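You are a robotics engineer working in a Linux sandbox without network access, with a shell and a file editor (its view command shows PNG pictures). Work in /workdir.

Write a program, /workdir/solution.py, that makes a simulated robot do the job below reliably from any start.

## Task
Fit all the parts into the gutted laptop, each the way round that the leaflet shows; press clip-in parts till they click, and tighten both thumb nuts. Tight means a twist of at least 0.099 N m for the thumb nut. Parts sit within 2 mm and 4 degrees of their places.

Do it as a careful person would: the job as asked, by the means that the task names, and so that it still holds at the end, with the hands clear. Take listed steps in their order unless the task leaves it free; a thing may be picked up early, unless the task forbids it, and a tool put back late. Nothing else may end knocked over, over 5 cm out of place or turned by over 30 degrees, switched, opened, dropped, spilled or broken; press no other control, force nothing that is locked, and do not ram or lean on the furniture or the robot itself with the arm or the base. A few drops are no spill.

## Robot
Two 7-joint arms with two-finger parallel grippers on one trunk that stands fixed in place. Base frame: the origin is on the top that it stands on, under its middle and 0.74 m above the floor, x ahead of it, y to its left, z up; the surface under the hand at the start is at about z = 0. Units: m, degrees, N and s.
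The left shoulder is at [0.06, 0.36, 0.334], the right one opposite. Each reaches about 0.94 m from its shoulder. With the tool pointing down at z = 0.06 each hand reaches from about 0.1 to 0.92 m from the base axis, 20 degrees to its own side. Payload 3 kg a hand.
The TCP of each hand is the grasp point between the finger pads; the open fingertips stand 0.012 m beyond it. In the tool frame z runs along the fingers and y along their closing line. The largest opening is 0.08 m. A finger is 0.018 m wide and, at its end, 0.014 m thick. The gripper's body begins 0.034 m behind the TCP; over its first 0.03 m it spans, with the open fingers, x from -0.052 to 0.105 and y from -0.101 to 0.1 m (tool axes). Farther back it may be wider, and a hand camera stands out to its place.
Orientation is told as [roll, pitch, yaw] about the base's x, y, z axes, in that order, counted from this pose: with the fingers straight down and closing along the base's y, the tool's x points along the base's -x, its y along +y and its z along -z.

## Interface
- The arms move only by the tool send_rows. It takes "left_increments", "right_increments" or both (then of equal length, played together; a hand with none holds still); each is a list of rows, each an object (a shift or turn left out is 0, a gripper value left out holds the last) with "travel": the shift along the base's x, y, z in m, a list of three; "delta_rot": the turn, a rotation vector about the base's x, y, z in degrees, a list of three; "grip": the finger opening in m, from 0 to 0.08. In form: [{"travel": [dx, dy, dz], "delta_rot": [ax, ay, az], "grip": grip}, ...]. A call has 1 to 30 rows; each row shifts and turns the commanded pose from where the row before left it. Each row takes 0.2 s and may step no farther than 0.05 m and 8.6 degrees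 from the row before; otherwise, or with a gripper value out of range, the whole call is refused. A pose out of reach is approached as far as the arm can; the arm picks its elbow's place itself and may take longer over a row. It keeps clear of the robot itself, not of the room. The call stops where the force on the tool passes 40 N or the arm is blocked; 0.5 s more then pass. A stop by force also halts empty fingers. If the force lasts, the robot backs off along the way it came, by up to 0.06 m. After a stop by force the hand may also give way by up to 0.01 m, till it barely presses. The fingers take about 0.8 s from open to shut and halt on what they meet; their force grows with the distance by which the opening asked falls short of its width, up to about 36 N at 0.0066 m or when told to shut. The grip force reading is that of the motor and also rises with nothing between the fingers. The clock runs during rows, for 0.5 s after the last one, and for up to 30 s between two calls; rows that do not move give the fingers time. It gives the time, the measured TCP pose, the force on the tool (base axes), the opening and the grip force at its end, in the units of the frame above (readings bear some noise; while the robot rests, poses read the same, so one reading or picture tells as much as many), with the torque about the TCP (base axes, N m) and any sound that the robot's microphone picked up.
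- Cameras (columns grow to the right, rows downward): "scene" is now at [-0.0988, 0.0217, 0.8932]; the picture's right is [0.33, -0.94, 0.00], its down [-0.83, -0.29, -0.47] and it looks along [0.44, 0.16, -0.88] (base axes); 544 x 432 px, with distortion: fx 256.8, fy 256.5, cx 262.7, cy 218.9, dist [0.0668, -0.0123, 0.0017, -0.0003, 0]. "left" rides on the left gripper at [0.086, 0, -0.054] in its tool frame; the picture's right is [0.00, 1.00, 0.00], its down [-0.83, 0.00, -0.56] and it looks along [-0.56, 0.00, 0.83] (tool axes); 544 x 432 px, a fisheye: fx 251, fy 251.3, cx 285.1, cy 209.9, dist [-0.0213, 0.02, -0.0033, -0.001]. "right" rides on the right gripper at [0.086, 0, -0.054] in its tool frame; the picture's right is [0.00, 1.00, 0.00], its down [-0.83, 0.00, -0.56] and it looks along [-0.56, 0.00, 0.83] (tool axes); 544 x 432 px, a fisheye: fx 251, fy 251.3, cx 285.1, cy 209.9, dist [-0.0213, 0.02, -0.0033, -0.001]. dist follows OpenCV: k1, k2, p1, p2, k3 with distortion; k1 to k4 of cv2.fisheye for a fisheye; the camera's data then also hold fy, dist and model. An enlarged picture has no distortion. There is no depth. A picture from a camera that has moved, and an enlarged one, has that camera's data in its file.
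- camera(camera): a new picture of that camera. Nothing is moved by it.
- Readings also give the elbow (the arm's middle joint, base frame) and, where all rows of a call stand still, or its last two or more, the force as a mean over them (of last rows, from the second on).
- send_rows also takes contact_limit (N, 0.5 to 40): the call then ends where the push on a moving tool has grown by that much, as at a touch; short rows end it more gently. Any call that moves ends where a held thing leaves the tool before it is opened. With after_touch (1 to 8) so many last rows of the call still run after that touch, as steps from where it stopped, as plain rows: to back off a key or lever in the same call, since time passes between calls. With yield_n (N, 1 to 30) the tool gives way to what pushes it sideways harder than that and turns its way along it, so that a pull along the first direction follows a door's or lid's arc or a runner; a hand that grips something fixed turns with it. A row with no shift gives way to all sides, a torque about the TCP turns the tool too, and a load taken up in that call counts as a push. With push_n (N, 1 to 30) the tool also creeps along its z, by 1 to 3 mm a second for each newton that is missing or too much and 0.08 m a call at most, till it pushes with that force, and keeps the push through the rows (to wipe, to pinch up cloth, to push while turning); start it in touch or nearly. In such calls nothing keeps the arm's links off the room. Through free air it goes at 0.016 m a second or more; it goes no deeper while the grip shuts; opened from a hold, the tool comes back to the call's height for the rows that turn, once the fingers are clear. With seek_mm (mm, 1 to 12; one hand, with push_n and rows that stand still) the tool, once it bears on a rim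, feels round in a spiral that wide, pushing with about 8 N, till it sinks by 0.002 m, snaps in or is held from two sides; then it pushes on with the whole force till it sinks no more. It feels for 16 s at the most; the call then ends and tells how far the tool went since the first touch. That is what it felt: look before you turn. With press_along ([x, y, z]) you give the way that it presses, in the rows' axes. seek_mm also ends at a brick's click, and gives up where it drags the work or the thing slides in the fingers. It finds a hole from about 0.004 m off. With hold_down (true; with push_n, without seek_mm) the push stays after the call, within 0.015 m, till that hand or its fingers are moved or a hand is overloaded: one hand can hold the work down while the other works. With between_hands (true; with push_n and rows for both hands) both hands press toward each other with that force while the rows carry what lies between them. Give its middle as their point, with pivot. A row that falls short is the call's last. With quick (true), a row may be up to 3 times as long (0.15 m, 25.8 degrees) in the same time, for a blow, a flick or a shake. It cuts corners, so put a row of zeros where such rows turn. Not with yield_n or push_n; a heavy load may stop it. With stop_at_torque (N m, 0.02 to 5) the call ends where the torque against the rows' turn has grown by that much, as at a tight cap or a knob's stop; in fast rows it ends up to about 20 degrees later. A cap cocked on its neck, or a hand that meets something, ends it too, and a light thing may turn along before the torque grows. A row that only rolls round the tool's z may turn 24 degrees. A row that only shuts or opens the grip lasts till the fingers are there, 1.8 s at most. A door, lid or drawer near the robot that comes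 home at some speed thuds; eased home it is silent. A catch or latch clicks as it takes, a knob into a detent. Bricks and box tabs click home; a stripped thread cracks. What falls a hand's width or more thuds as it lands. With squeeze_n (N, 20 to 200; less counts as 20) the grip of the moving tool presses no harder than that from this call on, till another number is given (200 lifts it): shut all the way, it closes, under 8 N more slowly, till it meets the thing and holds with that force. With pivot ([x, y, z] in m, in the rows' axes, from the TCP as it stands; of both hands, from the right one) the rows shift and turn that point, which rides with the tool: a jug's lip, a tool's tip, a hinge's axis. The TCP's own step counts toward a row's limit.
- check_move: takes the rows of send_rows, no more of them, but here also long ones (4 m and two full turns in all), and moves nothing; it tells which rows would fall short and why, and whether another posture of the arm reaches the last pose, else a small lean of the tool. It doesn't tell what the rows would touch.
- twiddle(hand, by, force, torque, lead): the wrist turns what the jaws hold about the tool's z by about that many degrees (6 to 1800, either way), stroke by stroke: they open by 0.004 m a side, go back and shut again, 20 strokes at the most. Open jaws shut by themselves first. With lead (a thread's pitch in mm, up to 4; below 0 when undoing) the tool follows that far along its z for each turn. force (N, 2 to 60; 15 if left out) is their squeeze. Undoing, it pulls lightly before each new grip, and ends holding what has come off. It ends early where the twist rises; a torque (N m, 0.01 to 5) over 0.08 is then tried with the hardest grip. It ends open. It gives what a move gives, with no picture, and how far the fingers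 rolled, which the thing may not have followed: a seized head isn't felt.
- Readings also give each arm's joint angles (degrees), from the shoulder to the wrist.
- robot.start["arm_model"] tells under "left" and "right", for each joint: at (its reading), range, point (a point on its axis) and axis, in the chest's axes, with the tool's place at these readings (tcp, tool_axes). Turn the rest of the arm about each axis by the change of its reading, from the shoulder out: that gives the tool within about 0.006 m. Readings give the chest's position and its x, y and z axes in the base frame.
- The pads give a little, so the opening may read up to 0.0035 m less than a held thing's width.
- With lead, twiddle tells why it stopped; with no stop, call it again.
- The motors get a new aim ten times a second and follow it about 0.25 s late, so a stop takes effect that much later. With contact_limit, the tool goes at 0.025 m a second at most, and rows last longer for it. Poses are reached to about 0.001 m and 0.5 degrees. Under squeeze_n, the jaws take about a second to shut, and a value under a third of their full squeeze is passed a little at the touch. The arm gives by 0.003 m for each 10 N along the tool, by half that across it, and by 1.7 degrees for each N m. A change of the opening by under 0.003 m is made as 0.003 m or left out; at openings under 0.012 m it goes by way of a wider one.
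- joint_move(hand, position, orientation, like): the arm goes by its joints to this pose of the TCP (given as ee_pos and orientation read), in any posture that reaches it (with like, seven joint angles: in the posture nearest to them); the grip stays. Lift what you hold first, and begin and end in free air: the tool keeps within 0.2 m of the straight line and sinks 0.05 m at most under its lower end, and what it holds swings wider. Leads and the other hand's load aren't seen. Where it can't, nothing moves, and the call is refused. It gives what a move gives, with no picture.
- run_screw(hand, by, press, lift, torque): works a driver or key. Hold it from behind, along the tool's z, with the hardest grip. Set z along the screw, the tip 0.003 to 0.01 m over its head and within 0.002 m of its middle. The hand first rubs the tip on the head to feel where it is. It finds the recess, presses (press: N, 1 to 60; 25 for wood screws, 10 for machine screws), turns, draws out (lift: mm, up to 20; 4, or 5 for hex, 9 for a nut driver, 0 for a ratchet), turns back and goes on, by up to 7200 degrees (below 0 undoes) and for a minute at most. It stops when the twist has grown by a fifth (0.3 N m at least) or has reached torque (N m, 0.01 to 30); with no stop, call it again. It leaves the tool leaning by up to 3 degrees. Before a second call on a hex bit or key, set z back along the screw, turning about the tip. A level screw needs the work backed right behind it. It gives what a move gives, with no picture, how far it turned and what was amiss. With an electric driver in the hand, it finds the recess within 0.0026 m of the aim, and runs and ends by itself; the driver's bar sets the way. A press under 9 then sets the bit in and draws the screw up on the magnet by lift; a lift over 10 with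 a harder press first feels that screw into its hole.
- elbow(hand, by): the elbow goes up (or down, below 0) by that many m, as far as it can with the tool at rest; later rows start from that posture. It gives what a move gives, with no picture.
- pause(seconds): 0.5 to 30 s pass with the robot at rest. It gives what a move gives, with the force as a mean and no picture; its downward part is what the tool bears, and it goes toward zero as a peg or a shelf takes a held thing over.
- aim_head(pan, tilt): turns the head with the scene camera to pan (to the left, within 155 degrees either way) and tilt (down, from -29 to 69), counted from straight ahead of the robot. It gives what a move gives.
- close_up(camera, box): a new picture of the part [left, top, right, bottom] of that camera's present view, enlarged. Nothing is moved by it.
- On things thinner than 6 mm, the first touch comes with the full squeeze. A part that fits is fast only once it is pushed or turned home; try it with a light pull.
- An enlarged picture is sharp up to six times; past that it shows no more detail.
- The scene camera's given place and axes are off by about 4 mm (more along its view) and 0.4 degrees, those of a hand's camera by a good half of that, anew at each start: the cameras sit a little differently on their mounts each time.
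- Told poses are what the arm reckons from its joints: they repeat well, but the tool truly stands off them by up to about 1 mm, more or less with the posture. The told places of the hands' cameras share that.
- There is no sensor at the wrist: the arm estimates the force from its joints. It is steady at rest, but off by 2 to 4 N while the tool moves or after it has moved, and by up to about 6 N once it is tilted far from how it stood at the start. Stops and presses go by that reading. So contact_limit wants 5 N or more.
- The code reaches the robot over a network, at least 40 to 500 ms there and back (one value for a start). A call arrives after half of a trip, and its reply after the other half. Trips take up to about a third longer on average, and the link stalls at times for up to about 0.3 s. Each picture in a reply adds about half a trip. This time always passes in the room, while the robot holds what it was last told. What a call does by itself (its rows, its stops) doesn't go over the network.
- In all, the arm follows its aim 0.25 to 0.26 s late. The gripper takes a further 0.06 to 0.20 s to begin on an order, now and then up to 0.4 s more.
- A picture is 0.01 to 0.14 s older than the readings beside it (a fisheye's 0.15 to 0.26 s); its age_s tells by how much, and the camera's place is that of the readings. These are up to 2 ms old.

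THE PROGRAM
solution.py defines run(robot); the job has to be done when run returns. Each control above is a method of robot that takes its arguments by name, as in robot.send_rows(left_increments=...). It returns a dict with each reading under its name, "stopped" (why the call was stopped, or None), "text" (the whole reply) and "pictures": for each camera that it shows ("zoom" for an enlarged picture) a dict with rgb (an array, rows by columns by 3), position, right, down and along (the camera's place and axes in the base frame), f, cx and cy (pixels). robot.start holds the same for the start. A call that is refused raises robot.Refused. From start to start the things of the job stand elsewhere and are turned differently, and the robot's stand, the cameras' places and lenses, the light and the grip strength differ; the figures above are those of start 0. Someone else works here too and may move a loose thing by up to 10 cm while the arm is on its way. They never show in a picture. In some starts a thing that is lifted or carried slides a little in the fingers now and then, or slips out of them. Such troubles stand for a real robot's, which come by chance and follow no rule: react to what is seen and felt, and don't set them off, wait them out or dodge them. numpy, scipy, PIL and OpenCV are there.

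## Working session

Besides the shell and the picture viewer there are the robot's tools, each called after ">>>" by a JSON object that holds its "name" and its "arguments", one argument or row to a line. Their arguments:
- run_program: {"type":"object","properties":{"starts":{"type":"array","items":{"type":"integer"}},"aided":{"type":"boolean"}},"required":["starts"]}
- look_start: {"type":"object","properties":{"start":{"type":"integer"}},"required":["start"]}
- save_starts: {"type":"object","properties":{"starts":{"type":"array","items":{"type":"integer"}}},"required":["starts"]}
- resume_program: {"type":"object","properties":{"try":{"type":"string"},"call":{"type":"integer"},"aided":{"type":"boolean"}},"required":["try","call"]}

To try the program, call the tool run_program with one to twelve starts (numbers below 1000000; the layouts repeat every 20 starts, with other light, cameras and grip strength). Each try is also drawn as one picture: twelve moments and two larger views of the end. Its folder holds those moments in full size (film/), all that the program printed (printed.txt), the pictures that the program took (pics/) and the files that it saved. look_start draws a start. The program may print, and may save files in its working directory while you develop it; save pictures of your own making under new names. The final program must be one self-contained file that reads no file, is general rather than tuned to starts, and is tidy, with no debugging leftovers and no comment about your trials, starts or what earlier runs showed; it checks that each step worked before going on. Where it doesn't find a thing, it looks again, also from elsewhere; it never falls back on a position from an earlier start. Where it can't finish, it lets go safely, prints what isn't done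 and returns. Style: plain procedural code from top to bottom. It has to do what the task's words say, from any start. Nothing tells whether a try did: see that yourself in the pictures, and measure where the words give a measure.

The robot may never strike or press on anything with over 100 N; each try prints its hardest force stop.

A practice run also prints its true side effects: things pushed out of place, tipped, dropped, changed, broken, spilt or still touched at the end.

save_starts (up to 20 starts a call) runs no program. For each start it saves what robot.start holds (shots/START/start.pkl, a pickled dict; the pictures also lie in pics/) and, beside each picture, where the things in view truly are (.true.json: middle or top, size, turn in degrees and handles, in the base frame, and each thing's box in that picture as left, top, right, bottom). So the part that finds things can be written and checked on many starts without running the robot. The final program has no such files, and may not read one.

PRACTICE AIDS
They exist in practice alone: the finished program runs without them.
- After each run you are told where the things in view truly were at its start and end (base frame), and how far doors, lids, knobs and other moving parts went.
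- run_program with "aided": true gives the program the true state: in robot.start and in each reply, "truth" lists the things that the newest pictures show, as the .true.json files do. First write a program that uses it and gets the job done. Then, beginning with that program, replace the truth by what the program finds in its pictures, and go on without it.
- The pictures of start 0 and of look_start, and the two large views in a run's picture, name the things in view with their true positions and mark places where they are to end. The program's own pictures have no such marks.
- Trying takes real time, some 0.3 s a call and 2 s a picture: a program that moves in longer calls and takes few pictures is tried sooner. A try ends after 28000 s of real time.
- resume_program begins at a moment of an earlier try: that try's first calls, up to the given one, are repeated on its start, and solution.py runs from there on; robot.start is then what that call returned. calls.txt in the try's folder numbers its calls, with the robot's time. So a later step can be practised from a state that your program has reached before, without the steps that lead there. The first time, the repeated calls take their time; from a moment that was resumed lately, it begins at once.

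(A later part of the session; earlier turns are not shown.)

>>> {"name": "run_program", "arguments": {
  "starts": [10,30,50,70,110,130,150,170,190,210,230,250]
}}

```text
start 10: the program ran to its end; ended at 609 s after 324 calls; force stops 0; side effects: none; picture: runs/093_start10/film.png
truly, at the start (base frame, m): gutted laptop middle [0.289, 0.047, 0.009], turned -90.0 degrees; main board middle [0.291, 0.545, 0.016], turned -40.0 degrees; heat sink middle [0.351, 0.315, 0.009], turned -81.0 degrees; cooling fan middle [0.345, 0.482, 0.005], turned -81.0 degrees; port board middle [0.453, -0.299, 0.005], turned 17.0 degrees; laptop speaker middle [0.353, -0.449, 0.005], turned -113.0 degrees; laptop speaker middle [0.45, -0.199, 0.005], turned 46.0 degrees; processor middle [0.204, -0.274, 0.015], turned -88.0 degrees; ram module middle [0.195, -0.2, 0.016], turned -88.0 degrees; ram module middle [0.257, -0.198, 0.016], turned -88.0 degrees; solid state stick middle [0.263, -0.295, 0.016], turned -88.0 degrees; wifi card middle [0.207, -0.334, 0.016], turned -88.0 degrees; coin cell middle [0.262, -0.368, 0.016], turned -88.0 degrees; charging jack middle [0.134, -0.081, 0.006], turned -49.0 degrees; hinge cover middle [0.074, -0.219, 0.005], turned -47.0 degrees; hinge cover middle [0.015, -0.093, 0.005], turned -140.0 degrees
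truly, at the end (base frame, m): gutted laptop middle [0.289, 0.047, 0.009], turned -90.0 degrees; main board middle [0.323, 0.016, 0.022], turned -90.0 degrees; heat sink middle [0.334, 0.315, 0.009], turned -82.0 degrees; cooling fan middle [0.345, 0.482, 0.005], turned -81.0 degrees; port board middle [0.453, -0.299, 0.005], turned 17.0 degrees; laptop speaker middle [0.353, -0.449, 0.005], turned -113.0 degrees; laptop speaker middle [0.45, -0.199, 0.005], turned 46.0 degrees; processor middle [0.204, -0.274, 0.015], turned -88.0 degrees; ram module middle [0.195, -0.2, 0.016], turned -88.0 degrees; ram module middle [0.257, -0.198, 0.016], turned -88.0 degrees; solid state stick middle [0.275, 0.33, 0.009], turned 90.0 degrees; wifi card middle [0.207, -0.334, 0.016], turned -88.0 degrees; coin cell middle [0.262, -0.368, 0.016], turned -88.0 degrees; thumb nut middle [0.133, -0.016, 0.005], turned 42.0 degrees; thumb nut middle [0.101, 0.027, 0.005], turned 97.0 degrees; charging jack middle [0.134, -0.081, 0.006], turned -49.0 degrees
solid state stick [0.273, 0.33]
LATE
1 fingers met something on their way to solid state stick.

start 30: the program ran to its end; ended at 552 s after 322 calls; force stops 0; side effects: none; picture: runs/093_start30/film.png
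truly, at the start (base frame, m): gutted laptop middle [0.289, 0.047, 0.009], turned -90.0 degrees; main board middle [0.291, 0.545, 0.016], turned -40.0 degrees; heat sink middle [0.351, 0.315, 0.009], turned -81.0 degrees; cooling fan middle [0.345, 0.482, 0.005], turned -81.0 degrees; port board middle [0.453, -0.299, 0.005], turned 17.0 degrees; laptop speaker middle [0.353, -0.449, 0.005], turned -113.0 degrees; laptop speaker middle [0.45, -0.199, 0.005], turned 46.0 degrees; processor middle [0.204, -0.274, 0.015], turned -88.0 degrees; ram module middle [0.195, -0.2, 0.016], turned -88.0 degrees; ram module middle [0.257, -0.198, 0.016], turned -88.0 degrees; solid state stick middle [0.263, -0.295, 0.016], turned -88.0 degrees; wifi card middle [0.207, -0.334, 0.016], turned -88.0 degrees; coin cell middle [0.262, -0.368, 0.016], turned -88.0 degrees; hinge cover middle [0.074, -0.219, 0.005], turned -47.0 degrees; hinge cover middle [0.015, -0.093, 0.005], turned -140.0 degrees; slim hard disk middle [0.355, -0.252, 0.004], turned -4.0 degrees
truly, at the end (base frame, m): gutted laptop middle [0.289, 0.047, 0.009], turned -90.0 degrees; main board middle [0.323, 0.015, 0.022], turned -90.0 degrees; heat sink middle [0.351, 0.315, 0.009], turned -81.0 degrees; cooling fan middle [0.345, 0.482, 0.005], turned -81.0 degrees; port board middle [0.453, -0.299, 0.005], turned 17.0 degrees; laptop speaker middle [0.353, -0.449, 0.005], turned -113.0 degrees; laptop speaker middle [0.45, -0.199, 0.005], turned 46.0 degrees; processor middle [0.204, -0.274, 0.015], turned -88.0 degrees; ram module middle [0.195, -0.2, 0.016], turned -88.0 degrees; ram module middle [0.257, -0.198, 0.016], turned -88.0 degrees; solid state stick middle [0.263, -0.295, 0.016], turned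 -88.0 degrees; wifi card middle [0.207, -0.334, 0.016], turned -88.0 degrees; coin cell middle [0.262, -0.368, 0.016], turned -88.0 degrees; thumb nut middle [0.133, -0.016, 0.005], turned 42.0 degrees; thumb nut middle [0.101, 0.027, 0.005], turned 97.0 degrees; charging jack middle [0.134, -0.081, 0.006], turned -49.0 degrees
battery ['in', 0.215, 0.0]
LATE
1 Looking all over table for battery.

start 50: the program ran to its end; ended at 576 s after 313 calls; force stops 0; side effects: none; picture: runs/093_start50/film.png
truly, at the start (base frame, m): gutted laptop middle [0.289, 0.047, 0.009], turned -90.0 degrees; main board middle [0.291, 0.545, 0.016], turned -40.0 degrees; heat sink middle [0.351, 0.315, 0.009], turned -81.0 degrees; port board middle [0.453, -0.299, 0.005], turned 17.0 degrees; laptop speaker middle [0.353, -0.449, 0.005], turned -113.0 degrees; laptop speaker middle [0.45, -0.199, 0.005], turned 46.0 degrees; processor middle [0.204, -0.274, 0.015], turned -88.0 degrees; ram module middle [0.195, -0.2, 0.016], turned -88.0 degrees; ram module middle [0.257, -0.198, 0.016], turned -88.0 degrees; solid state stick middle [0.263, -0.295, 0.016], turned -88.0 degrees; wifi card middle [0.207, -0.334, 0.016], turned -88.0 degrees; coin cell middle [0.262, -0.368, 0.016], turned -88.0 degrees; hinge cover middle [0.074, -0.219, 0.005], turned -47.0 degrees; hinge cover middle [0.015, -0.093, 0.005], turned -140.0 degrees; slim hard disk middle [0.355, -0.252, 0.004], turned -4.0 degrees; flat battery pack middle [0.524, -0.045, 0.005], turned -146.0 degrees
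truly, at the end (base frame, m): gutted laptop middle [0.289, 0.047, 0.009], turned -90.0 degrees; main board middle [0.323, 0.016, 0.022], turned -90.0 degrees; heat sink middle [0.351, 0.315, 0.009], turned -81.0 degrees; cooling fan middle [0.342, 0.17, 0.015], turned -90.0 degrees; port board middle [0.453, -0.299, 0.005], turned 17.0 degrees; laptop speaker middle [0.353, -0.449, 0.005], turned -113.0 degrees; laptop speaker middle [0.45, -0.199, 0.005], turned 46.0 degrees; processor middle [0.204, -0.274, 0.015], turned -88.0 degrees; ram module middle [0.195, -0.2, 0.016], turned -88.0 degrees; ram module middle [0.257, -0.198, 0.016], turned -88.0 degrees; solid state stick middle [0.263, -0.295, 0.016], turned -88.0 degrees; wifi card middle [0.207, -0.334, 0.016], turned -88.0 degrees; thumb nut middle [0.133, -0.016, 0.005], turned 42.0 degrees; thumb nut middle [0.101, 0.027, 0.005], turned 97.0 degrees; charging jack middle [0.134, -0.081, 0.006], turned -49.0 degrees; hinge cover middle [0.074, -0.219, 0.005], turned -47.0 degrees
cooling fan ['wall', 0.125, 0.008]
LATE

start 70: the program ran to its end; ended at 560 s after 327 calls; force stops 0; side effects: none; picture: runs/093_start70/film.png
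truly, at the start (base frame, m): gutted laptop middle [0.289, 0.047, 0.009], turned -90.0 degrees; main board middle [0.291, 0.545, 0.016], turned -40.0 degrees; heat sink middle [0.351, 0.315, 0.009], turned -81.0 degrees; cooling fan middle [0.345, 0.482, 0.005], turned -81.0 degrees; port board middle [0.453, -0.299, 0.005], turned 17.0 degrees; laptop speaker middle [0.353, -0.449, 0.005], turned -113.0 degrees; laptop speaker middle [0.45, -0.199, 0.005], turned 46.0 degrees; processor middle [0.204, -0.274, 0.015], turned -88.0 degrees; ram module middle [0.195, -0.2, 0.016], turned -88.0 degrees; ram module middle [0.257, -0.198, 0.016], turned -88.0 degrees; solid state stick middle [0.263, -0.295, 0.016], turned -88.0 degrees; wifi card middle [0.207, -0.334, 0.016], turned -88.0 degrees; coin cell middle [0.262, -0.368, 0.016], turned -88.0 degrees; hinge cover middle [0.074, -0.219, 0.005], turned -47.0 degrees; hinge cover middle [0.015, -0.093, 0.005], turned -140.0 degrees; slim hard disk middle [0.355, -0.252, 0.004], turned -4.0 degrees
truly, at the end (base frame, m): gutted laptop middle [0.289, 0.047, 0.009], turned -90.0 degrees; main board middle [0.323, 0.016, 0.022], turned -90.0 degrees; heat sink middle [0.351, 0.315, 0.009], turned -81.0 degrees; cooling fan middle [0.345, 0.482, 0.005], turned -81.0 degrees; port board middle [0.453, -0.299, 0.005], turned 17.0 degrees; laptop speaker middle [0.353, -0.449, 0.005], turned -113.0 degrees; laptop speaker middle [0.45, -0.199, 0.005], turned 46.0 degrees; processor middle [0.204, -0.274, 0.015], turned -88.0 degrees; ram module middle [0.195, -0.2, 0.016], turned -88.0 degrees; ram module middle [0.257, -0.198, 0.016], turned -88.0 degrees; solid state stick middle [0.263, -0.295, 0.016], turned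 -88.0 degrees; wifi card middle [0.207, -0.334, 0.016], turned -88.0 degrees; coin cell middle [0.262, -0.368, 0.016], turned -88.0 degrees; hinge cover middle [0.074, -0.219, 0.005], turned -47.0 degrees; hinge cover middle [0.015, -0.093, 0.005], turned -140.0 degrees; slim hard disk middle [0.279, 0.37, 0.012], turned 92.0 degrees
hard disk [0.279, 0.37]
LATE
1 hard disk is not where it was. x2; 1 Looking all over table for hard disk.

start 110: the program ran to its end; ended at 668 s after 327 calls; force stops 0; side effects: none; picture: runs/093_start110/film.png
truly, at the start (base frame, m): gutted laptop middle [0.289, 0.047, 0.009], turned -90.0 degrees; main board middle [0.291, 0.545, 0.016], turned -40.0 degrees; heat sink middle [0.351, 0.315, 0.009], turned -81.0 degrees; port board middle [0.453, -0.299, 0.005], turned 17.0 degrees; laptop speaker middle [0.353, -0.449, 0.005], turned -113.0 degrees; laptop speaker middle [0.45, -0.199, 0.005], turned 46.0 degrees; processor middle [0.204, -0.274, 0.015], turned -88.0 degrees; ram module middle [0.195, -0.2, 0.016], turned -88.0 degrees; ram module middle [0.257, -0.198, 0.016], turned -88.0 degrees; solid state stick middle [0.263, -0.295, 0.016], turned -88.0 degrees; wifi card middle [0.207, -0.334, 0.016], turned -88.0 degrees; coin cell middle [0.262, -0.368, 0.016], turned -88.0 degrees; thumb nut middle [0.133, -0.016, 0.005], turned 42.0 degrees; thumb nut middle [0.101, 0.027, 0.005], turned 97.0 degrees; charging jack middle [0.134, -0.081, 0.006], turned -49.0 degrees; hinge cover middle [0.074, -0.219, 0.005], turned -47.0 degrees
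truly, at the end (base frame, m): gutted laptop middle [0.289, 0.047, 0.009], turned -90.0 degrees; main board middle [0.291, 0.545, 0.016], turned -40.0 degrees; heat sink middle [0.351, 0.315, 0.009], turned -81.0 degrees; cooling fan middle [0.345, 0.482, 0.005], turned -81.0 degrees; port board middle [0.453, -0.299, 0.005], turned 17.0 degrees; laptop speaker middle [0.353, -0.449, 0.005], turned -113.0 degrees; laptop speaker middle [0.45, -0.199, 0.005], turned 46.0 degrees; processor middle [0.204, -0.274, 0.015], turned -88.0 degrees; ram module middle [0.195, -0.2, 0.016], turned -88.0 degrees; ram module middle [0.257, -0.198, 0.016], turned -88.0 degrees; solid state stick middle [0.263, -0.295, 0.016], turned -88.0 degrees; wifi card middle [0.207, -0.334, 0.016], turned -88.0 degrees; coin cell middle [0.262, -0.368, 0.016], turned -88.0 degrees; thumb nut middle [0.101, 0.027, 0.005], turned 97.0 degrees; charging jack middle [0.134, -0.081, 0.006], turned -49.0 degrees; hinge cover middle [0.074, -0.219, 0.005], turned -47.0 degrees
hard disk ['wall', 0.125, 0.008]
LATE
0 Looking all over table for hard disk. x3; 0 hard disk is not where it was.

start 130: the program ran to its end; ended at 515 s after 317 calls; force stops 0; side effects: none; picture: runs/093_start130/film.png
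truly, at the start (base frame, m): gutted laptop middle [0.289, 0.047, 0.009], turned -90.0 degrees; main board middle [0.291, 0.545, 0.016], turned -40.0 degrees; heat sink middle [0.351, 0.315, 0.009], turned -81.0 degrees; cooling fan middle [0.345, 0.482, 0.005], turned -81.0 degrees; port board middle [0.453, -0.299, 0.005], turned 17.0 degrees; laptop speaker middle [0.353, -0.449, 0.005], turned -113.0 degrees; laptop speaker middle [0.45, -0.199, 0.005], turned 46.0 degrees; processor middle [0.204, -0.274, 0.015], turned -88.0 degrees; ram module middle [0.195, -0.2, 0.016], turned -88.0 degrees; ram module middle [0.257, -0.198, 0.016], turned -88.0 degrees; solid state stick middle [0.263, -0.295, 0.016], turned -88.0 degrees; wifi card middle [0.207, -0.334, 0.016], turned -88.0 degrees; coin cell middle [0.262, -0.368, 0.016], turned -88.0 degrees; hinge cover middle [0.074, -0.219, 0.005], turned -47.0 degrees; hinge cover middle [0.015, -0.093, 0.005], turned -140.0 degrees; slim hard disk middle [0.355, -0.252, 0.004], turned -4.0 degrees
truly, at the end (base frame, m): gutted laptop middle [0.289, 0.047, 0.009], turned -90.0 degrees; main board middle [0.323, 0.016, 0.022], turned -90.0 degrees; heat sink middle [0.351, 0.315, 0.009], turned -81.0 degrees; cooling fan middle [0.345, 0.482, 0.005], turned -81.0 degrees; port board middle [0.275, 0.331, 0.012], turned -90.0 degrees; laptop speaker middle [0.353, -0.449, 0.005], turned -113.0 degrees; laptop speaker middle [0.45, -0.199, 0.005], turned 46.0 degrees; processor middle [0.204, -0.274, 0.015], turned -88.0 degrees; ram module middle [0.195, -0.2, 0.016], turned -88.0 degrees; ram module middle [0.257, -0.198, 0.016], turned -88.0 degrees; solid state stick middle [0.263, -0.295, 0.016], turned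 -88.0 degrees; wifi card middle [0.207, -0.334, 0.016], turned -88.0 degrees; hinge cover middle [0.074, -0.219, 0.005], turned -47.0 degrees; hinge cover middle [0.015, -0.093, 0.005], turned -140.0 degrees; slim hard disk middle [0.355, -0.252, 0.004], turned -4.0 degrees; flat battery pack middle [0.524, -0.045, 0.005], turned -146.0 degrees
port board [0.272, 0.33]
LATE
1 Looking all over table for port board.

start 150: the program ran to its end; ended at 540 s after 369 calls; force stops 0; side effects: none; picture: runs/093_start150/film.png
truly, at the start (base frame, m): gutted laptop middle [0.289, 0.047, 0.009], turned -90.0 degrees; main board middle [0.291, 0.545, 0.016], turned -40.0 degrees; heat sink middle [0.351, 0.315, 0.009], turned -81.0 degrees; port board middle [0.453, -0.299, 0.005], turned 17.0 degrees; laptop speaker middle [0.353, -0.449, 0.005], turned -113.0 degrees; laptop speaker middle [0.45, -0.199, 0.005], turned 46.0 degrees; processor middle [0.204, -0.274, 0.015], turned -88.0 degrees; ram module middle [0.195, -0.2, 0.016], turned -88.0 degrees; ram module middle [0.257, -0.198, 0.016], turned -88.0 degrees; solid state stick middle [0.263, -0.295, 0.016], turned -88.0 degrees; wifi card middle [0.207, -0.334, 0.016], turned -88.0 degrees; coin cell middle [0.262, -0.368, 0.016], turned -88.0 degrees; thumb nut middle [0.133, -0.016, 0.005], turned 42.0 degrees; charging jack middle [0.134, -0.081, 0.006], turned -49.0 degrees; hinge cover middle [0.074, -0.219, 0.005], turned -47.0 degrees; hinge cover middle [0.015, -0.093, 0.005], turned -140.0 degrees
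truly, at the end (base frame, m): gutted laptop middle [0.313, 0.028, 0.009], turned -89.0 degrees; main board middle [0.291, 0.545, 0.016], turned -40.0 degrees; heat sink middle [0.351, 0.315, 0.009], turned -81.0 degrees; cooling fan middle [0.345, 0.482, 0.005], turned -81.0 degrees; port board middle [0.453, -0.299, 0.005], turned 17.0 degrees; laptop speaker middle [0.353, -0.449, 0.005], turned -113.0 degrees; laptop speaker middle [0.45, -0.199, 0.005], turned 46.0 degrees; processor middle [0.204, -0.274, 0.015], turned -88.0 degrees; ram module middle [0.195, -0.2, 0.016], turned -88.0 degrees; ram module middle [0.257, -0.198, 0.016], turned -88.0 degrees; solid state stick middle [0.263, -0.295, 0.016], turned -88.0 degrees; wifi card middle [0.207, -0.334, 0.016], turned -88.0 degrees; thumb nut middle [0.133, -0.016, 0.005], turned 42.0 degrees; thumb nut middle [0.101, 0.027, 0.005], turned 97.0 degrees; charging jack middle [0.134, -0.081, 0.006], turned -49.0 degrees; hinge cover middle [0.074, -0.219, 0.005], turned -47.0 degrees
battery ['wall', 0.14, 0.018]
LATE
0 fingers met something on their way to battery.; 0 battery does not lie right in its place.

start 170: the program ran to its end; ended at 541 s after 318 calls; force stops 0; side effects: none; picture: runs/093_start170/film.png
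truly, at the start (base frame, m): gutted laptop middle [0.289, 0.047, 0.009], turned -90.0 degrees; main board middle [0.291, 0.545, 0.016], turned -40.0 degrees; heat sink middle [0.351, 0.315, 0.009], turned -81.0 degrees; port board middle [0.453, -0.299, 0.005], turned 17.0 degrees; laptop speaker middle [0.353, -0.449, 0.005], turned -113.0 degrees; laptop speaker middle [0.45, -0.199, 0.005], turned 46.0 degrees; processor middle [0.204, -0.274, 0.015], turned -88.0 degrees; ram module middle [0.195, -0.2, 0.016], turned -88.0 degrees; ram module middle [0.257, -0.198, 0.016], turned -88.0 degrees; solid state stick middle [0.263, -0.295, 0.016], turned -88.0 degrees; wifi card middle [0.207, -0.334, 0.016], turned -88.0 degrees; coin cell middle [0.262, -0.368, 0.016], turned -88.0 degrees; charging jack middle [0.134, -0.081, 0.006], turned -49.0 degrees; hinge cover middle [0.074, -0.219, 0.005], turned -47.0 degrees; hinge cover middle [0.015, -0.093, 0.005], turned -140.0 degrees; slim hard disk middle [0.355, -0.252, 0.004], turned -4.0 degrees
truly, at the end (base frame, m): gutted laptop middle [0.289, 0.048, 0.009], turned -90.0 degrees; main board middle [0.291, 0.545, 0.016], turned -40.0 degrees; heat sink middle [0.351, 0.315, 0.009], turned -81.0 degrees; cooling fan middle [0.345, 0.482, 0.005], turned -81.0 degrees; port board middle [0.453, -0.299, 0.005], turned 17.0 degrees; laptop speaker middle [0.353, -0.449, 0.005], turned -113.0 degrees; laptop speaker middle [0.45, -0.199, 0.005], turned 46.0 degrees; processor middle [0.204, -0.274, 0.015], turned -88.0 degrees; ram module middle [0.195, -0.2, 0.016], turned -88.0 degrees; ram module middle [0.257, -0.198, 0.016], turned -88.0 degrees; solid state stick middle [0.263, -0.295, 0.016],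 turned -88.0 degrees; wifi card middle [0.207, -0.334, 0.016], turned -88.0 degrees; coin cell middle [0.262, -0.368, 0.016], turned -88.0 degrees; thumb nut middle [0.133, -0.016, 0.005], turned 42.0 degrees; thumb nut middle [0.101, 0.027, 0.005], turned 97.0 degrees; charging jack middle [0.134, -0.081, 0.006], turned -49.0 degrees
battery ['wall', 0.165, 0.012]
battery ['wall', 0.165, 0.012] True
0 laptop is not where it was.

start 190: the program ran to its end; ended at 619 s after 313 calls; force stops 0; side effects: lap sink is still touched; picture: runs/093_start190/film.png
truly, at the start (base frame, m): gutted laptop middle [0.289, 0.047, 0.009], turned -90.0 degrees; main board middle [0.291, 0.545, 0.016], turned -40.0 degrees; heat sink middle [0.351, 0.315, 0.009], turned -81.0 degrees; cooling fan middle [0.345, 0.482, 0.005], turned -81.0 degrees; port board middle [0.453, -0.299, 0.005], turned 17.0 degrees; laptop speaker middle [0.353, -0.449, 0.005], turned -113.0 degrees; laptop speaker middle [0.45, -0.199, 0.005], turned 46.0 degrees; processor middle [0.204, -0.274, 0.015], turned -88.0 degrees; ram module middle [0.195, -0.2, 0.016], turned -88.0 degrees; ram module middle [0.257, -0.198, 0.016], turned -88.0 degrees; solid state stick middle [0.263, -0.295, 0.016], turned -88.0 degrees; wifi card middle [0.207, -0.334, 0.016], turned -88.0 degrees; coin cell middle [0.262, -0.368, 0.016], turned -88.0 degrees; thumb nut middle [0.101, 0.027, 0.005], turned 97.0 degrees; charging jack middle [0.134, -0.081, 0.006], turned -49.0 degrees; hinge cover middle [0.074, -0.219, 0.005], turned -47.0 degrees
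truly, at the end (base frame, m): gutted laptop middle [0.289, 0.047, 0.009], turned -90.0 degrees; main board middle [0.324, 0.016, 0.022], turned -90.0 degrees; heat sink middle [0.352, 0.315, 0.009], turned -81.0 degrees; cooling fan middle [0.345, 0.482, 0.005], turned -81.0 degrees; port board middle [0.453, -0.299, 0.005], turned 17.0 degrees; laptop speaker middle [0.353, -0.449, 0.005], turned -113.0 degrees; laptop speaker middle [0.45, -0.199, 0.005], turned 46.0 degrees; processor middle [0.204, -0.274, 0.015], turned -88.0 degrees; ram module middle [0.195, -0.2, 0.016], turned -88.0 degrees; ram module middle [0.257, -0.198, 0.016], turned -88.0 degrees; solid state stick middle [0.263, -0.295, 0.016], turned -88.0 degrees; wifi card middle [0.207, -0.334, 0.016], turned -88.0 degrees; coin cell middle [0.262, -0.368, 0.016], turned -88.0 degrees; thumb nut middle [0.133, -0.016, 0.005], turned 42.0 degrees; thumb nut middle [0.101, 0.027, 0.005], turned 97.0 degrees; charging jack middle [0.134, -0.081, 0.006], turned -49.0 degrees
hard disk [0.279, 0.285]
LATE
1 fingers met something on their way to hard disk. x2

start 210: the program ran to its end; ended at 549 s after 322 calls; force stops 0; side effects: none; picture: runs/093_start210/film.png
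truly, at the start (base frame, m): gutted laptop middle [0.289, 0.047, 0.009], turned -90.0 degrees; main board middle [0.291, 0.545, 0.016], turned -40.0 degrees; heat sink middle [0.351, 0.315, 0.009], turned -81.0 degrees; cooling fan middle [0.345, 0.482, 0.005], turned -81.0 degrees; port board middle [0.453, -0.299, 0.005], turned 17.0 degrees; laptop speaker middle [0.353, -0.449, 0.005], turned -113.0 degrees; laptop speaker middle [0.45, -0.199, 0.005], turned 46.0 degrees; processor middle [0.204, -0.274, 0.015], turned -88.0 degrees; ram module middle [0.195, -0.2, 0.016], turned -88.0 degrees; ram module middle [0.257, -0.198, 0.016], turned -88.0 degrees; solid state stick middle [0.263, -0.295, 0.016], turned -88.0 degrees; wifi card middle [0.207, -0.334, 0.016], turned -88.0 degrees; coin cell middle [0.262, -0.368, 0.016], turned -88.0 degrees; charging jack middle [0.134, -0.081, 0.006], turned -49.0 degrees; hinge cover middle [0.074, -0.219, 0.005], turned -47.0 degrees; hinge cover middle [0.015, -0.093, 0.005], turned -140.0 degrees
truly, at the end (base frame, m): gutted laptop middle [0.289, 0.047, 0.009], turned -90.0 degrees; main board middle [0.323, 0.015, 0.022], turned -90.0 degrees; heat sink middle [0.337, 0.315, 0.009], turned -85.0 degrees; cooling fan middle [0.345, 0.482, 0.005], turned -81.0 degrees; port board middle [0.453, -0.299, 0.005], turned 17.0 degrees; laptop speaker middle [0.353, -0.449, 0.005], turned -113.0 degrees; laptop speaker middle [0.45, -0.199, 0.005], turned 46.0 degrees; processor middle [0.204, -0.274, 0.015], turned -88.0 degrees; ram module middle [0.195, -0.2, 0.016], turned -88.0 degrees; solid state stick middle [0.282, 0.289, 0.002], turned 90.0 degrees; wifi card middle [0.207, -0.334, 0.016], turned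 -88.0 degrees; thumb nut middle [0.101, 0.027, 0.005], turned 97.0 degrees; charging jack middle [0.134, -0.081, 0.006], turned -49.0 degrees; hinge cover middle [0.074, -0.219, 0.005], turned -47.0 degrees; hinge cover middle [0.015, -0.093, 0.005], turned -140.0 degrees; slim hard disk middle [0.355, -0.252, 0.004], turned -4.0 degrees
solid state stick [0.273, 0.29]
LATE
1 fingers met something on their way to solid state stick. x3

start 230: the program ran to its end; ended at 530 s after 309 calls; force stops 0; side effects: none; picture: runs/093_start230/film.png
truly, at the start (base frame, m): gutted laptop middle [0.289, 0.047, 0.009], turned -90.0 degrees; main board middle [0.291, 0.545, 0.016], turned -40.0 degrees; heat sink middle [0.351, 0.315, 0.009], turned -81.0 degrees; port board middle [0.453, -0.299, 0.005], turned 17.0 degrees; laptop speaker middle [0.353, -0.449, 0.005], turned -113.0 degrees; laptop speaker middle [0.45, -0.199, 0.005], turned 46.0 degrees; processor middle [0.204, -0.274, 0.015], turned -88.0 degrees; ram module middle [0.195, -0.2, 0.016], turned -88.0 degrees; ram module middle [0.257, -0.198, 0.016], turned -88.0 degrees; solid state stick middle [0.263, -0.295, 0.016], turned -88.0 degrees; wifi card middle [0.207, -0.334, 0.016], turned -88.0 degrees; coin cell middle [0.262, -0.368, 0.016], turned -88.0 degrees; thumb nut middle [0.133, -0.016, 0.005], turned 42.0 degrees; thumb nut middle [0.101, 0.027, 0.005], turned 97.0 degrees; charging jack middle [0.134, -0.081, 0.006], turned -49.0 degrees; hinge cover middle [0.074, -0.219, 0.005], turned -47.0 degrees
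truly, at the end (base frame, m): gutted laptop middle [0.317, 0.036, 0.009], turned -90.0 degrees; main board middle [0.291, 0.545, 0.016], turned -40.0 degrees; heat sink middle [0.351, 0.315, 0.009], turned -81.0 degrees; cooling fan middle [0.345, 0.482, 0.005], turned -81.0 degrees; port board middle [0.453, -0.299, 0.005], turned 17.0 degrees; laptop speaker middle [0.353, -0.449, 0.005], turned -113.0 degrees; laptop speaker middle [0.45, -0.199, 0.005], turned 46.0 degrees; processor middle [0.204, -0.274, 0.015], turned -88.0 degrees; ram module middle [0.195, -0.2, 0.016], turned -88.0 degrees; ram module middle [0.257, -0.198, 0.016], turned -88.0 degrees; solid state stick middle [0.263, -0.295, 0.016], turned -88.0 degrees; wifi card middle [0.207, -0.334, 0.016], turned -88.0 degrees; coin cell middle [0.262, -0.368, 0.016], turned -88.0 degrees; charging jack middle [0.134, -0.081, 0.006], turned -49.0 degrees; hinge cover middle [0.074, -0.219, 0.005], turned -47.0 degrees; hinge cover middle [0.015, -0.093, 0.005], turned -140.0 degrees
battery ['wall', 0.12, 0.008]
battery ['wall', 0.12, 0.008] True
0 fingers met something on their way to battery.

start 250: the program ran to its end; ended at 524 s after 325 calls; force stops 0; side effects: lap wifi is still touched; picture: runs/093_start250/film.png
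truly, at the start (base frame, m): gutted laptop middle [0.289, 0.047, 0.009], turned -90.0 degrees; main board middle [0.291, 0.545, 0.016], turned -40.0 degrees; heat sink middle [0.351, 0.315, 0.009], turned -81.0 degrees; cooling fan middle [0.345, 0.482, 0.005], turned -81.0 degrees; port board middle [0.453, -0.299, 0.005], turned 17.0 degrees; laptop speaker middle [0.353, -0.449, 0.005], turned -113.0 degrees; laptop speaker middle [0.45, -0.199, 0.005], turned 46.0 degrees; processor middle [0.204, -0.274, 0.015], turned -88.0 degrees; ram module middle [0.195, -0.2, 0.016], turned -88.0 degrees; ram module middle [0.257, -0.198, 0.016], turned -88.0 degrees; solid state stick middle [0.263, -0.295, 0.016], turned -88.0 degrees; wifi card middle [0.207, -0.334, 0.016], turned -88.0 degrees; coin cell middle [0.262, -0.368, 0.016], turned -88.0 degrees; charging jack middle [0.134, -0.081, 0.006], turned -49.0 degrees; hinge cover middle [0.074, -0.219, 0.005], turned -47.0 degrees; hinge cover middle [0.015, -0.093, 0.005], turned -140.0 degrees
truly, at the end (base frame, m): gutted laptop middle [0.289, 0.047, 0.009], turned -90.0 degrees; main board middle [0.323, 0.016, 0.022], turned -90.0 degrees; heat sink middle [0.351, 0.315, 0.009], turned -81.0 degrees; cooling fan middle [0.345, 0.482, 0.005], turned -81.0 degrees; port board middle [0.453, -0.299, 0.005], turned 17.0 degrees; laptop speaker middle [0.353, -0.449, 0.005], turned -113.0 degrees; laptop speaker middle [0.45, -0.199, 0.005], turned 46.0 degrees; processor middle [0.204, -0.274, 0.015], turned -88.0 degrees; ram module middle [0.195, -0.2, 0.016], turned -88.0 degrees; ram module middle [0.257, -0.198, 0.016], turned -88.0 degrees; solid state stick middle [0.263, -0.295, 0.016], turned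 -88.0 degrees; wifi card middle [0.353, -0.074, 0.059], turned -89.0 degrees; coin cell middle [0.262, -0.368, 0.016], turned -88.0 degrees; charging jack middle [0.134, -0.081, 0.006], turned -49.0 degrees; hinge cover middle [0.074, -0.219, 0.005], turned -47.0 degrees; hinge cover middle [0.015, -0.093, 0.005], turned -140.0 degrees
wifi card [0.27, 0.31]
LATE
```

```bash
cd /workdir; for r in 150 230 210 10 190 70 110 130 30; do echo == $r; sed -n '/STEP 50/,$p' runs/093_start$r/log.txt | grep '<locate\|<pick\|SAY\|<shove\|<come_down\|<draw\|<slide\|<set_in\|<find_l\|<press' | cut -c1-150 | head -16; done; grep -n "<slide\|<find_l\|<calib" runs/093_start150/log.txt runs/093_start230/log.txt | cut -c1-200
```

```text
== 150
 200   469 <locate 6.3s ('battery', '(449.40 -108.34 9.96 | -22.45 -0.12 -87.46)')
 215   479 <pick TROUBLE the fingers met something on their way to the battery
 215   479 SAY Trouble: the fingers met something on their way to the battery.
 220   484 <locate 3.7s ('battery', '(449.43 -108.22 9.97 | -22.48 -0.11 -87.42)')
 226   487 <come_down 2.6s ('right', '(410.41 -110.16 32.40 | -180.00 0.00 -177.15)')
 231   489 <shove_off 4.9s True
 233   493 <locate 3.6s ('battery', '(460.08 -107.67 -0.02 | 0.00 -0.01 -88.44)')
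 254   505 <pick 11.1s (-1.52 -0.36 0.61 | -1.05 -1.76 -1.08)
 275   524 <set_in 19.3s 3.7
 291   539 <find_laptop 8.1s (313.88 29.00 -0.30 | 0.11 0.11 -88.96)
 299   545 SAY Trouble: the battery does not lie right in its place.
 301   553 <locate 5.2s ('battery', '(244.67 69.88 14.73 | 0.75 -1.41 -90.31)')
 324   569 <pick 14.3s (0.33 -0.37 0.96 | 0.96 -1.68 -0.31)
 348   587 <set_in 18.3s 4.5
 364   598 <find_laptop 3.9s (314.07 29.13 -0.30 | 0.11 0.14 -88.94)
== 230
 201   486 <locate 5.0s ('battery', '(444.39 -83.87 10.36 | -25.89 -0.17 -89.62)')
 217   495 <pick TROUBLE the fingers met something on their way to the battery
 217   495 SAY Trouble: the fingers met something on their way to the battery.
 222   501 <locate 4.7s ('battery', '(445.74 -83.43 10.98 | -20.17 0.74 -89.71)')
 228   503 <come_down 2.5s ('right', '(403.86 -82.16 32.40 | 180.00 0.00 178.26)')
 233   506 <shove_off 5.0s True
 235   510 <locate 3.7s ('battery', '(460.78 -83.71 -0.71 | -0.00 -0.01 -90.03)')
 258   524 <pick 13.3s (0.35 -0.19 -0.84 | 0.49 -0.12 -0.17)
 281   547 <set_in 23.2s 4.2
 294   555 <come_down 3.1s ('right', '(246.70 78.61 30.54 | 179.95 -0.18 -120.03)')
 305   562 <press 9.9s True
== 210
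 245   517 <locate 7.2s ('solid state stick', '(274.18 287.75 6.95 | 34.37 -0.51 89.92)')
 257   527 <pick TROUBLE the fingers met something on their way to the solid state stick
 257   527 SAY Trouble: the fingers met something on their way to the solid state stick.
 261   537 <locate 9.0s ('solid state stick', '(274.43 288.26 7.03 | 35.44 -0.74 89.74)')
 273   545 <come_down 8.0s ('right', '(251.71 288.78 21.65 | 180.00 0.00 -1.30)')
 279   548 <shove_off 10.7s True
 282   560 <locate 12.4s ('solid state stick', '(282.50 288.80 -0.85 | -0.00 0.00 89.94)')
 297   575 <pick TROUBLE the fingers met something on their way to the solid state stick
 297   575 SAY Trouble: the fingers met something on their way to the solid state stick.
 301   582 <locate 6.3s ('solid state stick', '(283.08 288.90 -0.78 | -0.00 -0.00 89.89)')
 313   591 <pick TROUBLE the fingers met something on their way to the solid state stick
 313   591 SAY Trouble: the fingers met something on their way to the solid state stick.
 316   598 <locate 6.0s ('solid state stick', '(282.63 288.64 -0.85 | -0.00 0.00 89.90)')
== 10
 299   588 <locate 9.1s ('solid state stick', '(272.47 329.99 5.54 | 37.26 0.47 90.20)')
 310   599 <pick TROUBLE the fingers met something on their way to the solid state stick
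 310   599 SAY Trouble: the fingers met something on their way to the solid state stick.
 314   608 <locate 6.8s ('solid state stick', '(272.73 330.43 6.02 | 37.38 0.32 90.07)')
== 190
 244   532 <locate 7.1s ('hard disk', '(278.93 285.04 6.98 | -14.15 -0.30 -87.70)')
 261   544 <pick TROUBLE the fingers met something on their way to the hard disk
 261   544 SAY Trouble: the fingers met something on their way to the hard disk.
 265   555 <locate 9.6s ('hard disk', '(278.25 284.13 6.79 | -16.28 0.74 -88.32)')
 272   560 <come_down 4.0s ('right', '(237.83 284.74 22.51 | 180.00 0.00 -0.86)')
 278   562 <shove_off 7.6s True
 281   567 <locate 4.4s ('hard disk', '(298.89 284.12 -0.83 | -0.02 0.00 -90.68)')
 297   584 <pick TROUBLE the fingers met something on their way to the hard disk
 297   584 SAY Trouble: the fingers met something on their way to the hard disk.
 300   590 <locate 4.8s ('hard disk', '(299.01 283.83 -0.88 | -0.01 -0.00 -90.69)')
== 70
 243   554 <locate 9.9s ('hard disk', '(280.77 367.83 0.12 | -0.01 0.02 92.39)')
 254   564 <pick TROUBLE the hard disk is not where it was
 254   564 SAY Trouble: the hard disk is not where it was.
 257   572 <locate 7.0s ('hard disk', '(281.78 369.36 -0.55 | -0.02 -0.00 92.32)')
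 263   577 <pick TROUBLE the hard disk is not where it was
 263   577 SAY Trouble: the hard disk is not where it was.
 281   598 SAY Looking all over the table for the hard disk.
 321   630 <locate 53.0s ('hard disk', '(282.18 369.52 -0.54 | -0.02 -0.00 92.25)')
== 110
 170   480 SAY Looking all over the table for the hard disk.
 220   558 <locate 108.7s ('hard disk', '(416.60 -71.89 -0.31 | -0.00 0.00 -89.64)')
 223   561 <pick TROUBLE the hard disk is not where it was
 223   561 SAY Trouble: the hard disk is not where it was.
 227   572 SAY Looking all over the table for the hard disk.
 275   619 SAY Looking all over the table for the hard disk.
 324   659 <locate 98.2s ('hard disk', '(414.39 -72.26 1.27 | -18.85 -1.59 -90.65)')
 324   659 <shove_off 0.0s False
== 130
 275   568 SAY Looking all over the table for the port board.
 313   603 <locate 62.5s ('port board', '(273.49 330.99 6.32 | -35.83 1.89 -90.05)')
== 30
 274   575 SAY Looking all over the table for the battery.
 321   615 <locate 85.0s ('battery', '(215.57 -0.53 14.52 | 0.66 -0.84 -88.29)')
runs/093_start150/log.txt:43:  54    51 <find_leaflet 16.5s (450.00 308.00 0.00 | 0.00 0.00 -90.00)
runs/093_start150/log.txt:76:  86   363 <calibrate TROUBLE the right hand does not feel the laptop's floor
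runs/093_start150/log.txt:85:  90   368 <find_laptop 5.0s (316.71 27.46 -3.70 | -0.00 -0.16 -89.01)
runs/093_start150/log.txt:121: 125   393 <calibrate 25.0s ('right', '(2.37 0.10 -2.99 | -0.14 0.17 0.01)', '(313.54 28.70 -0.10 | 0.00 0.00 -88.97)')
runs/093_start150/log.txt:161: 164   436 <calibrate 43.2s ('left', '(1.21 3.65 4.73 | -0.01 0.16 -0.09)', '(313.31 28.10 -0.50 | 0.00 0.00 -88.80)')
runs/093_start150/log.txt:357: 291   539 <find_laptop 8.1s (313.88 29.00 -0.30 | 0.11 0.11 -88.96)
runs/093_start150/log.txt:478: 364   598 <find_laptop 3.9s (314.07 29.13 -0.30 | 0.11 0.14 -88.94)
runs/093_start230/log.txt:43:  54    51 <find_leaflet 16.6s (446.00 311.00 0.00 | 0.00 0.00 -90.00)
runs/093_start230/log.txt:76:  86   373 <calibrate TROUBLE the right hand does not feel the laptop's floor
runs/093_start230/log.txt:85:  90   378 <find_laptop 4.9s (318.44 33.82 -4.96 | 0.01 -0.44 -89.85)
runs/093_start230/log.txt:122: 126   407 <calibrate 28.9s ('right', '(0.63 0.78 -3.97 | -0.30 0.09 0.02)', '(317.34 34.02 -0.70 | 0.00 0.00 -89.88)')
runs/093_start230/log.txt:161: 164   451 <calibrate 44.2s ('left', '(-1.15 1.13 -1.65 | 0.06 -0.02 -0.22)', '(317.14 35.83 -0.40 | 0.00 0.00 -89.82)')
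```

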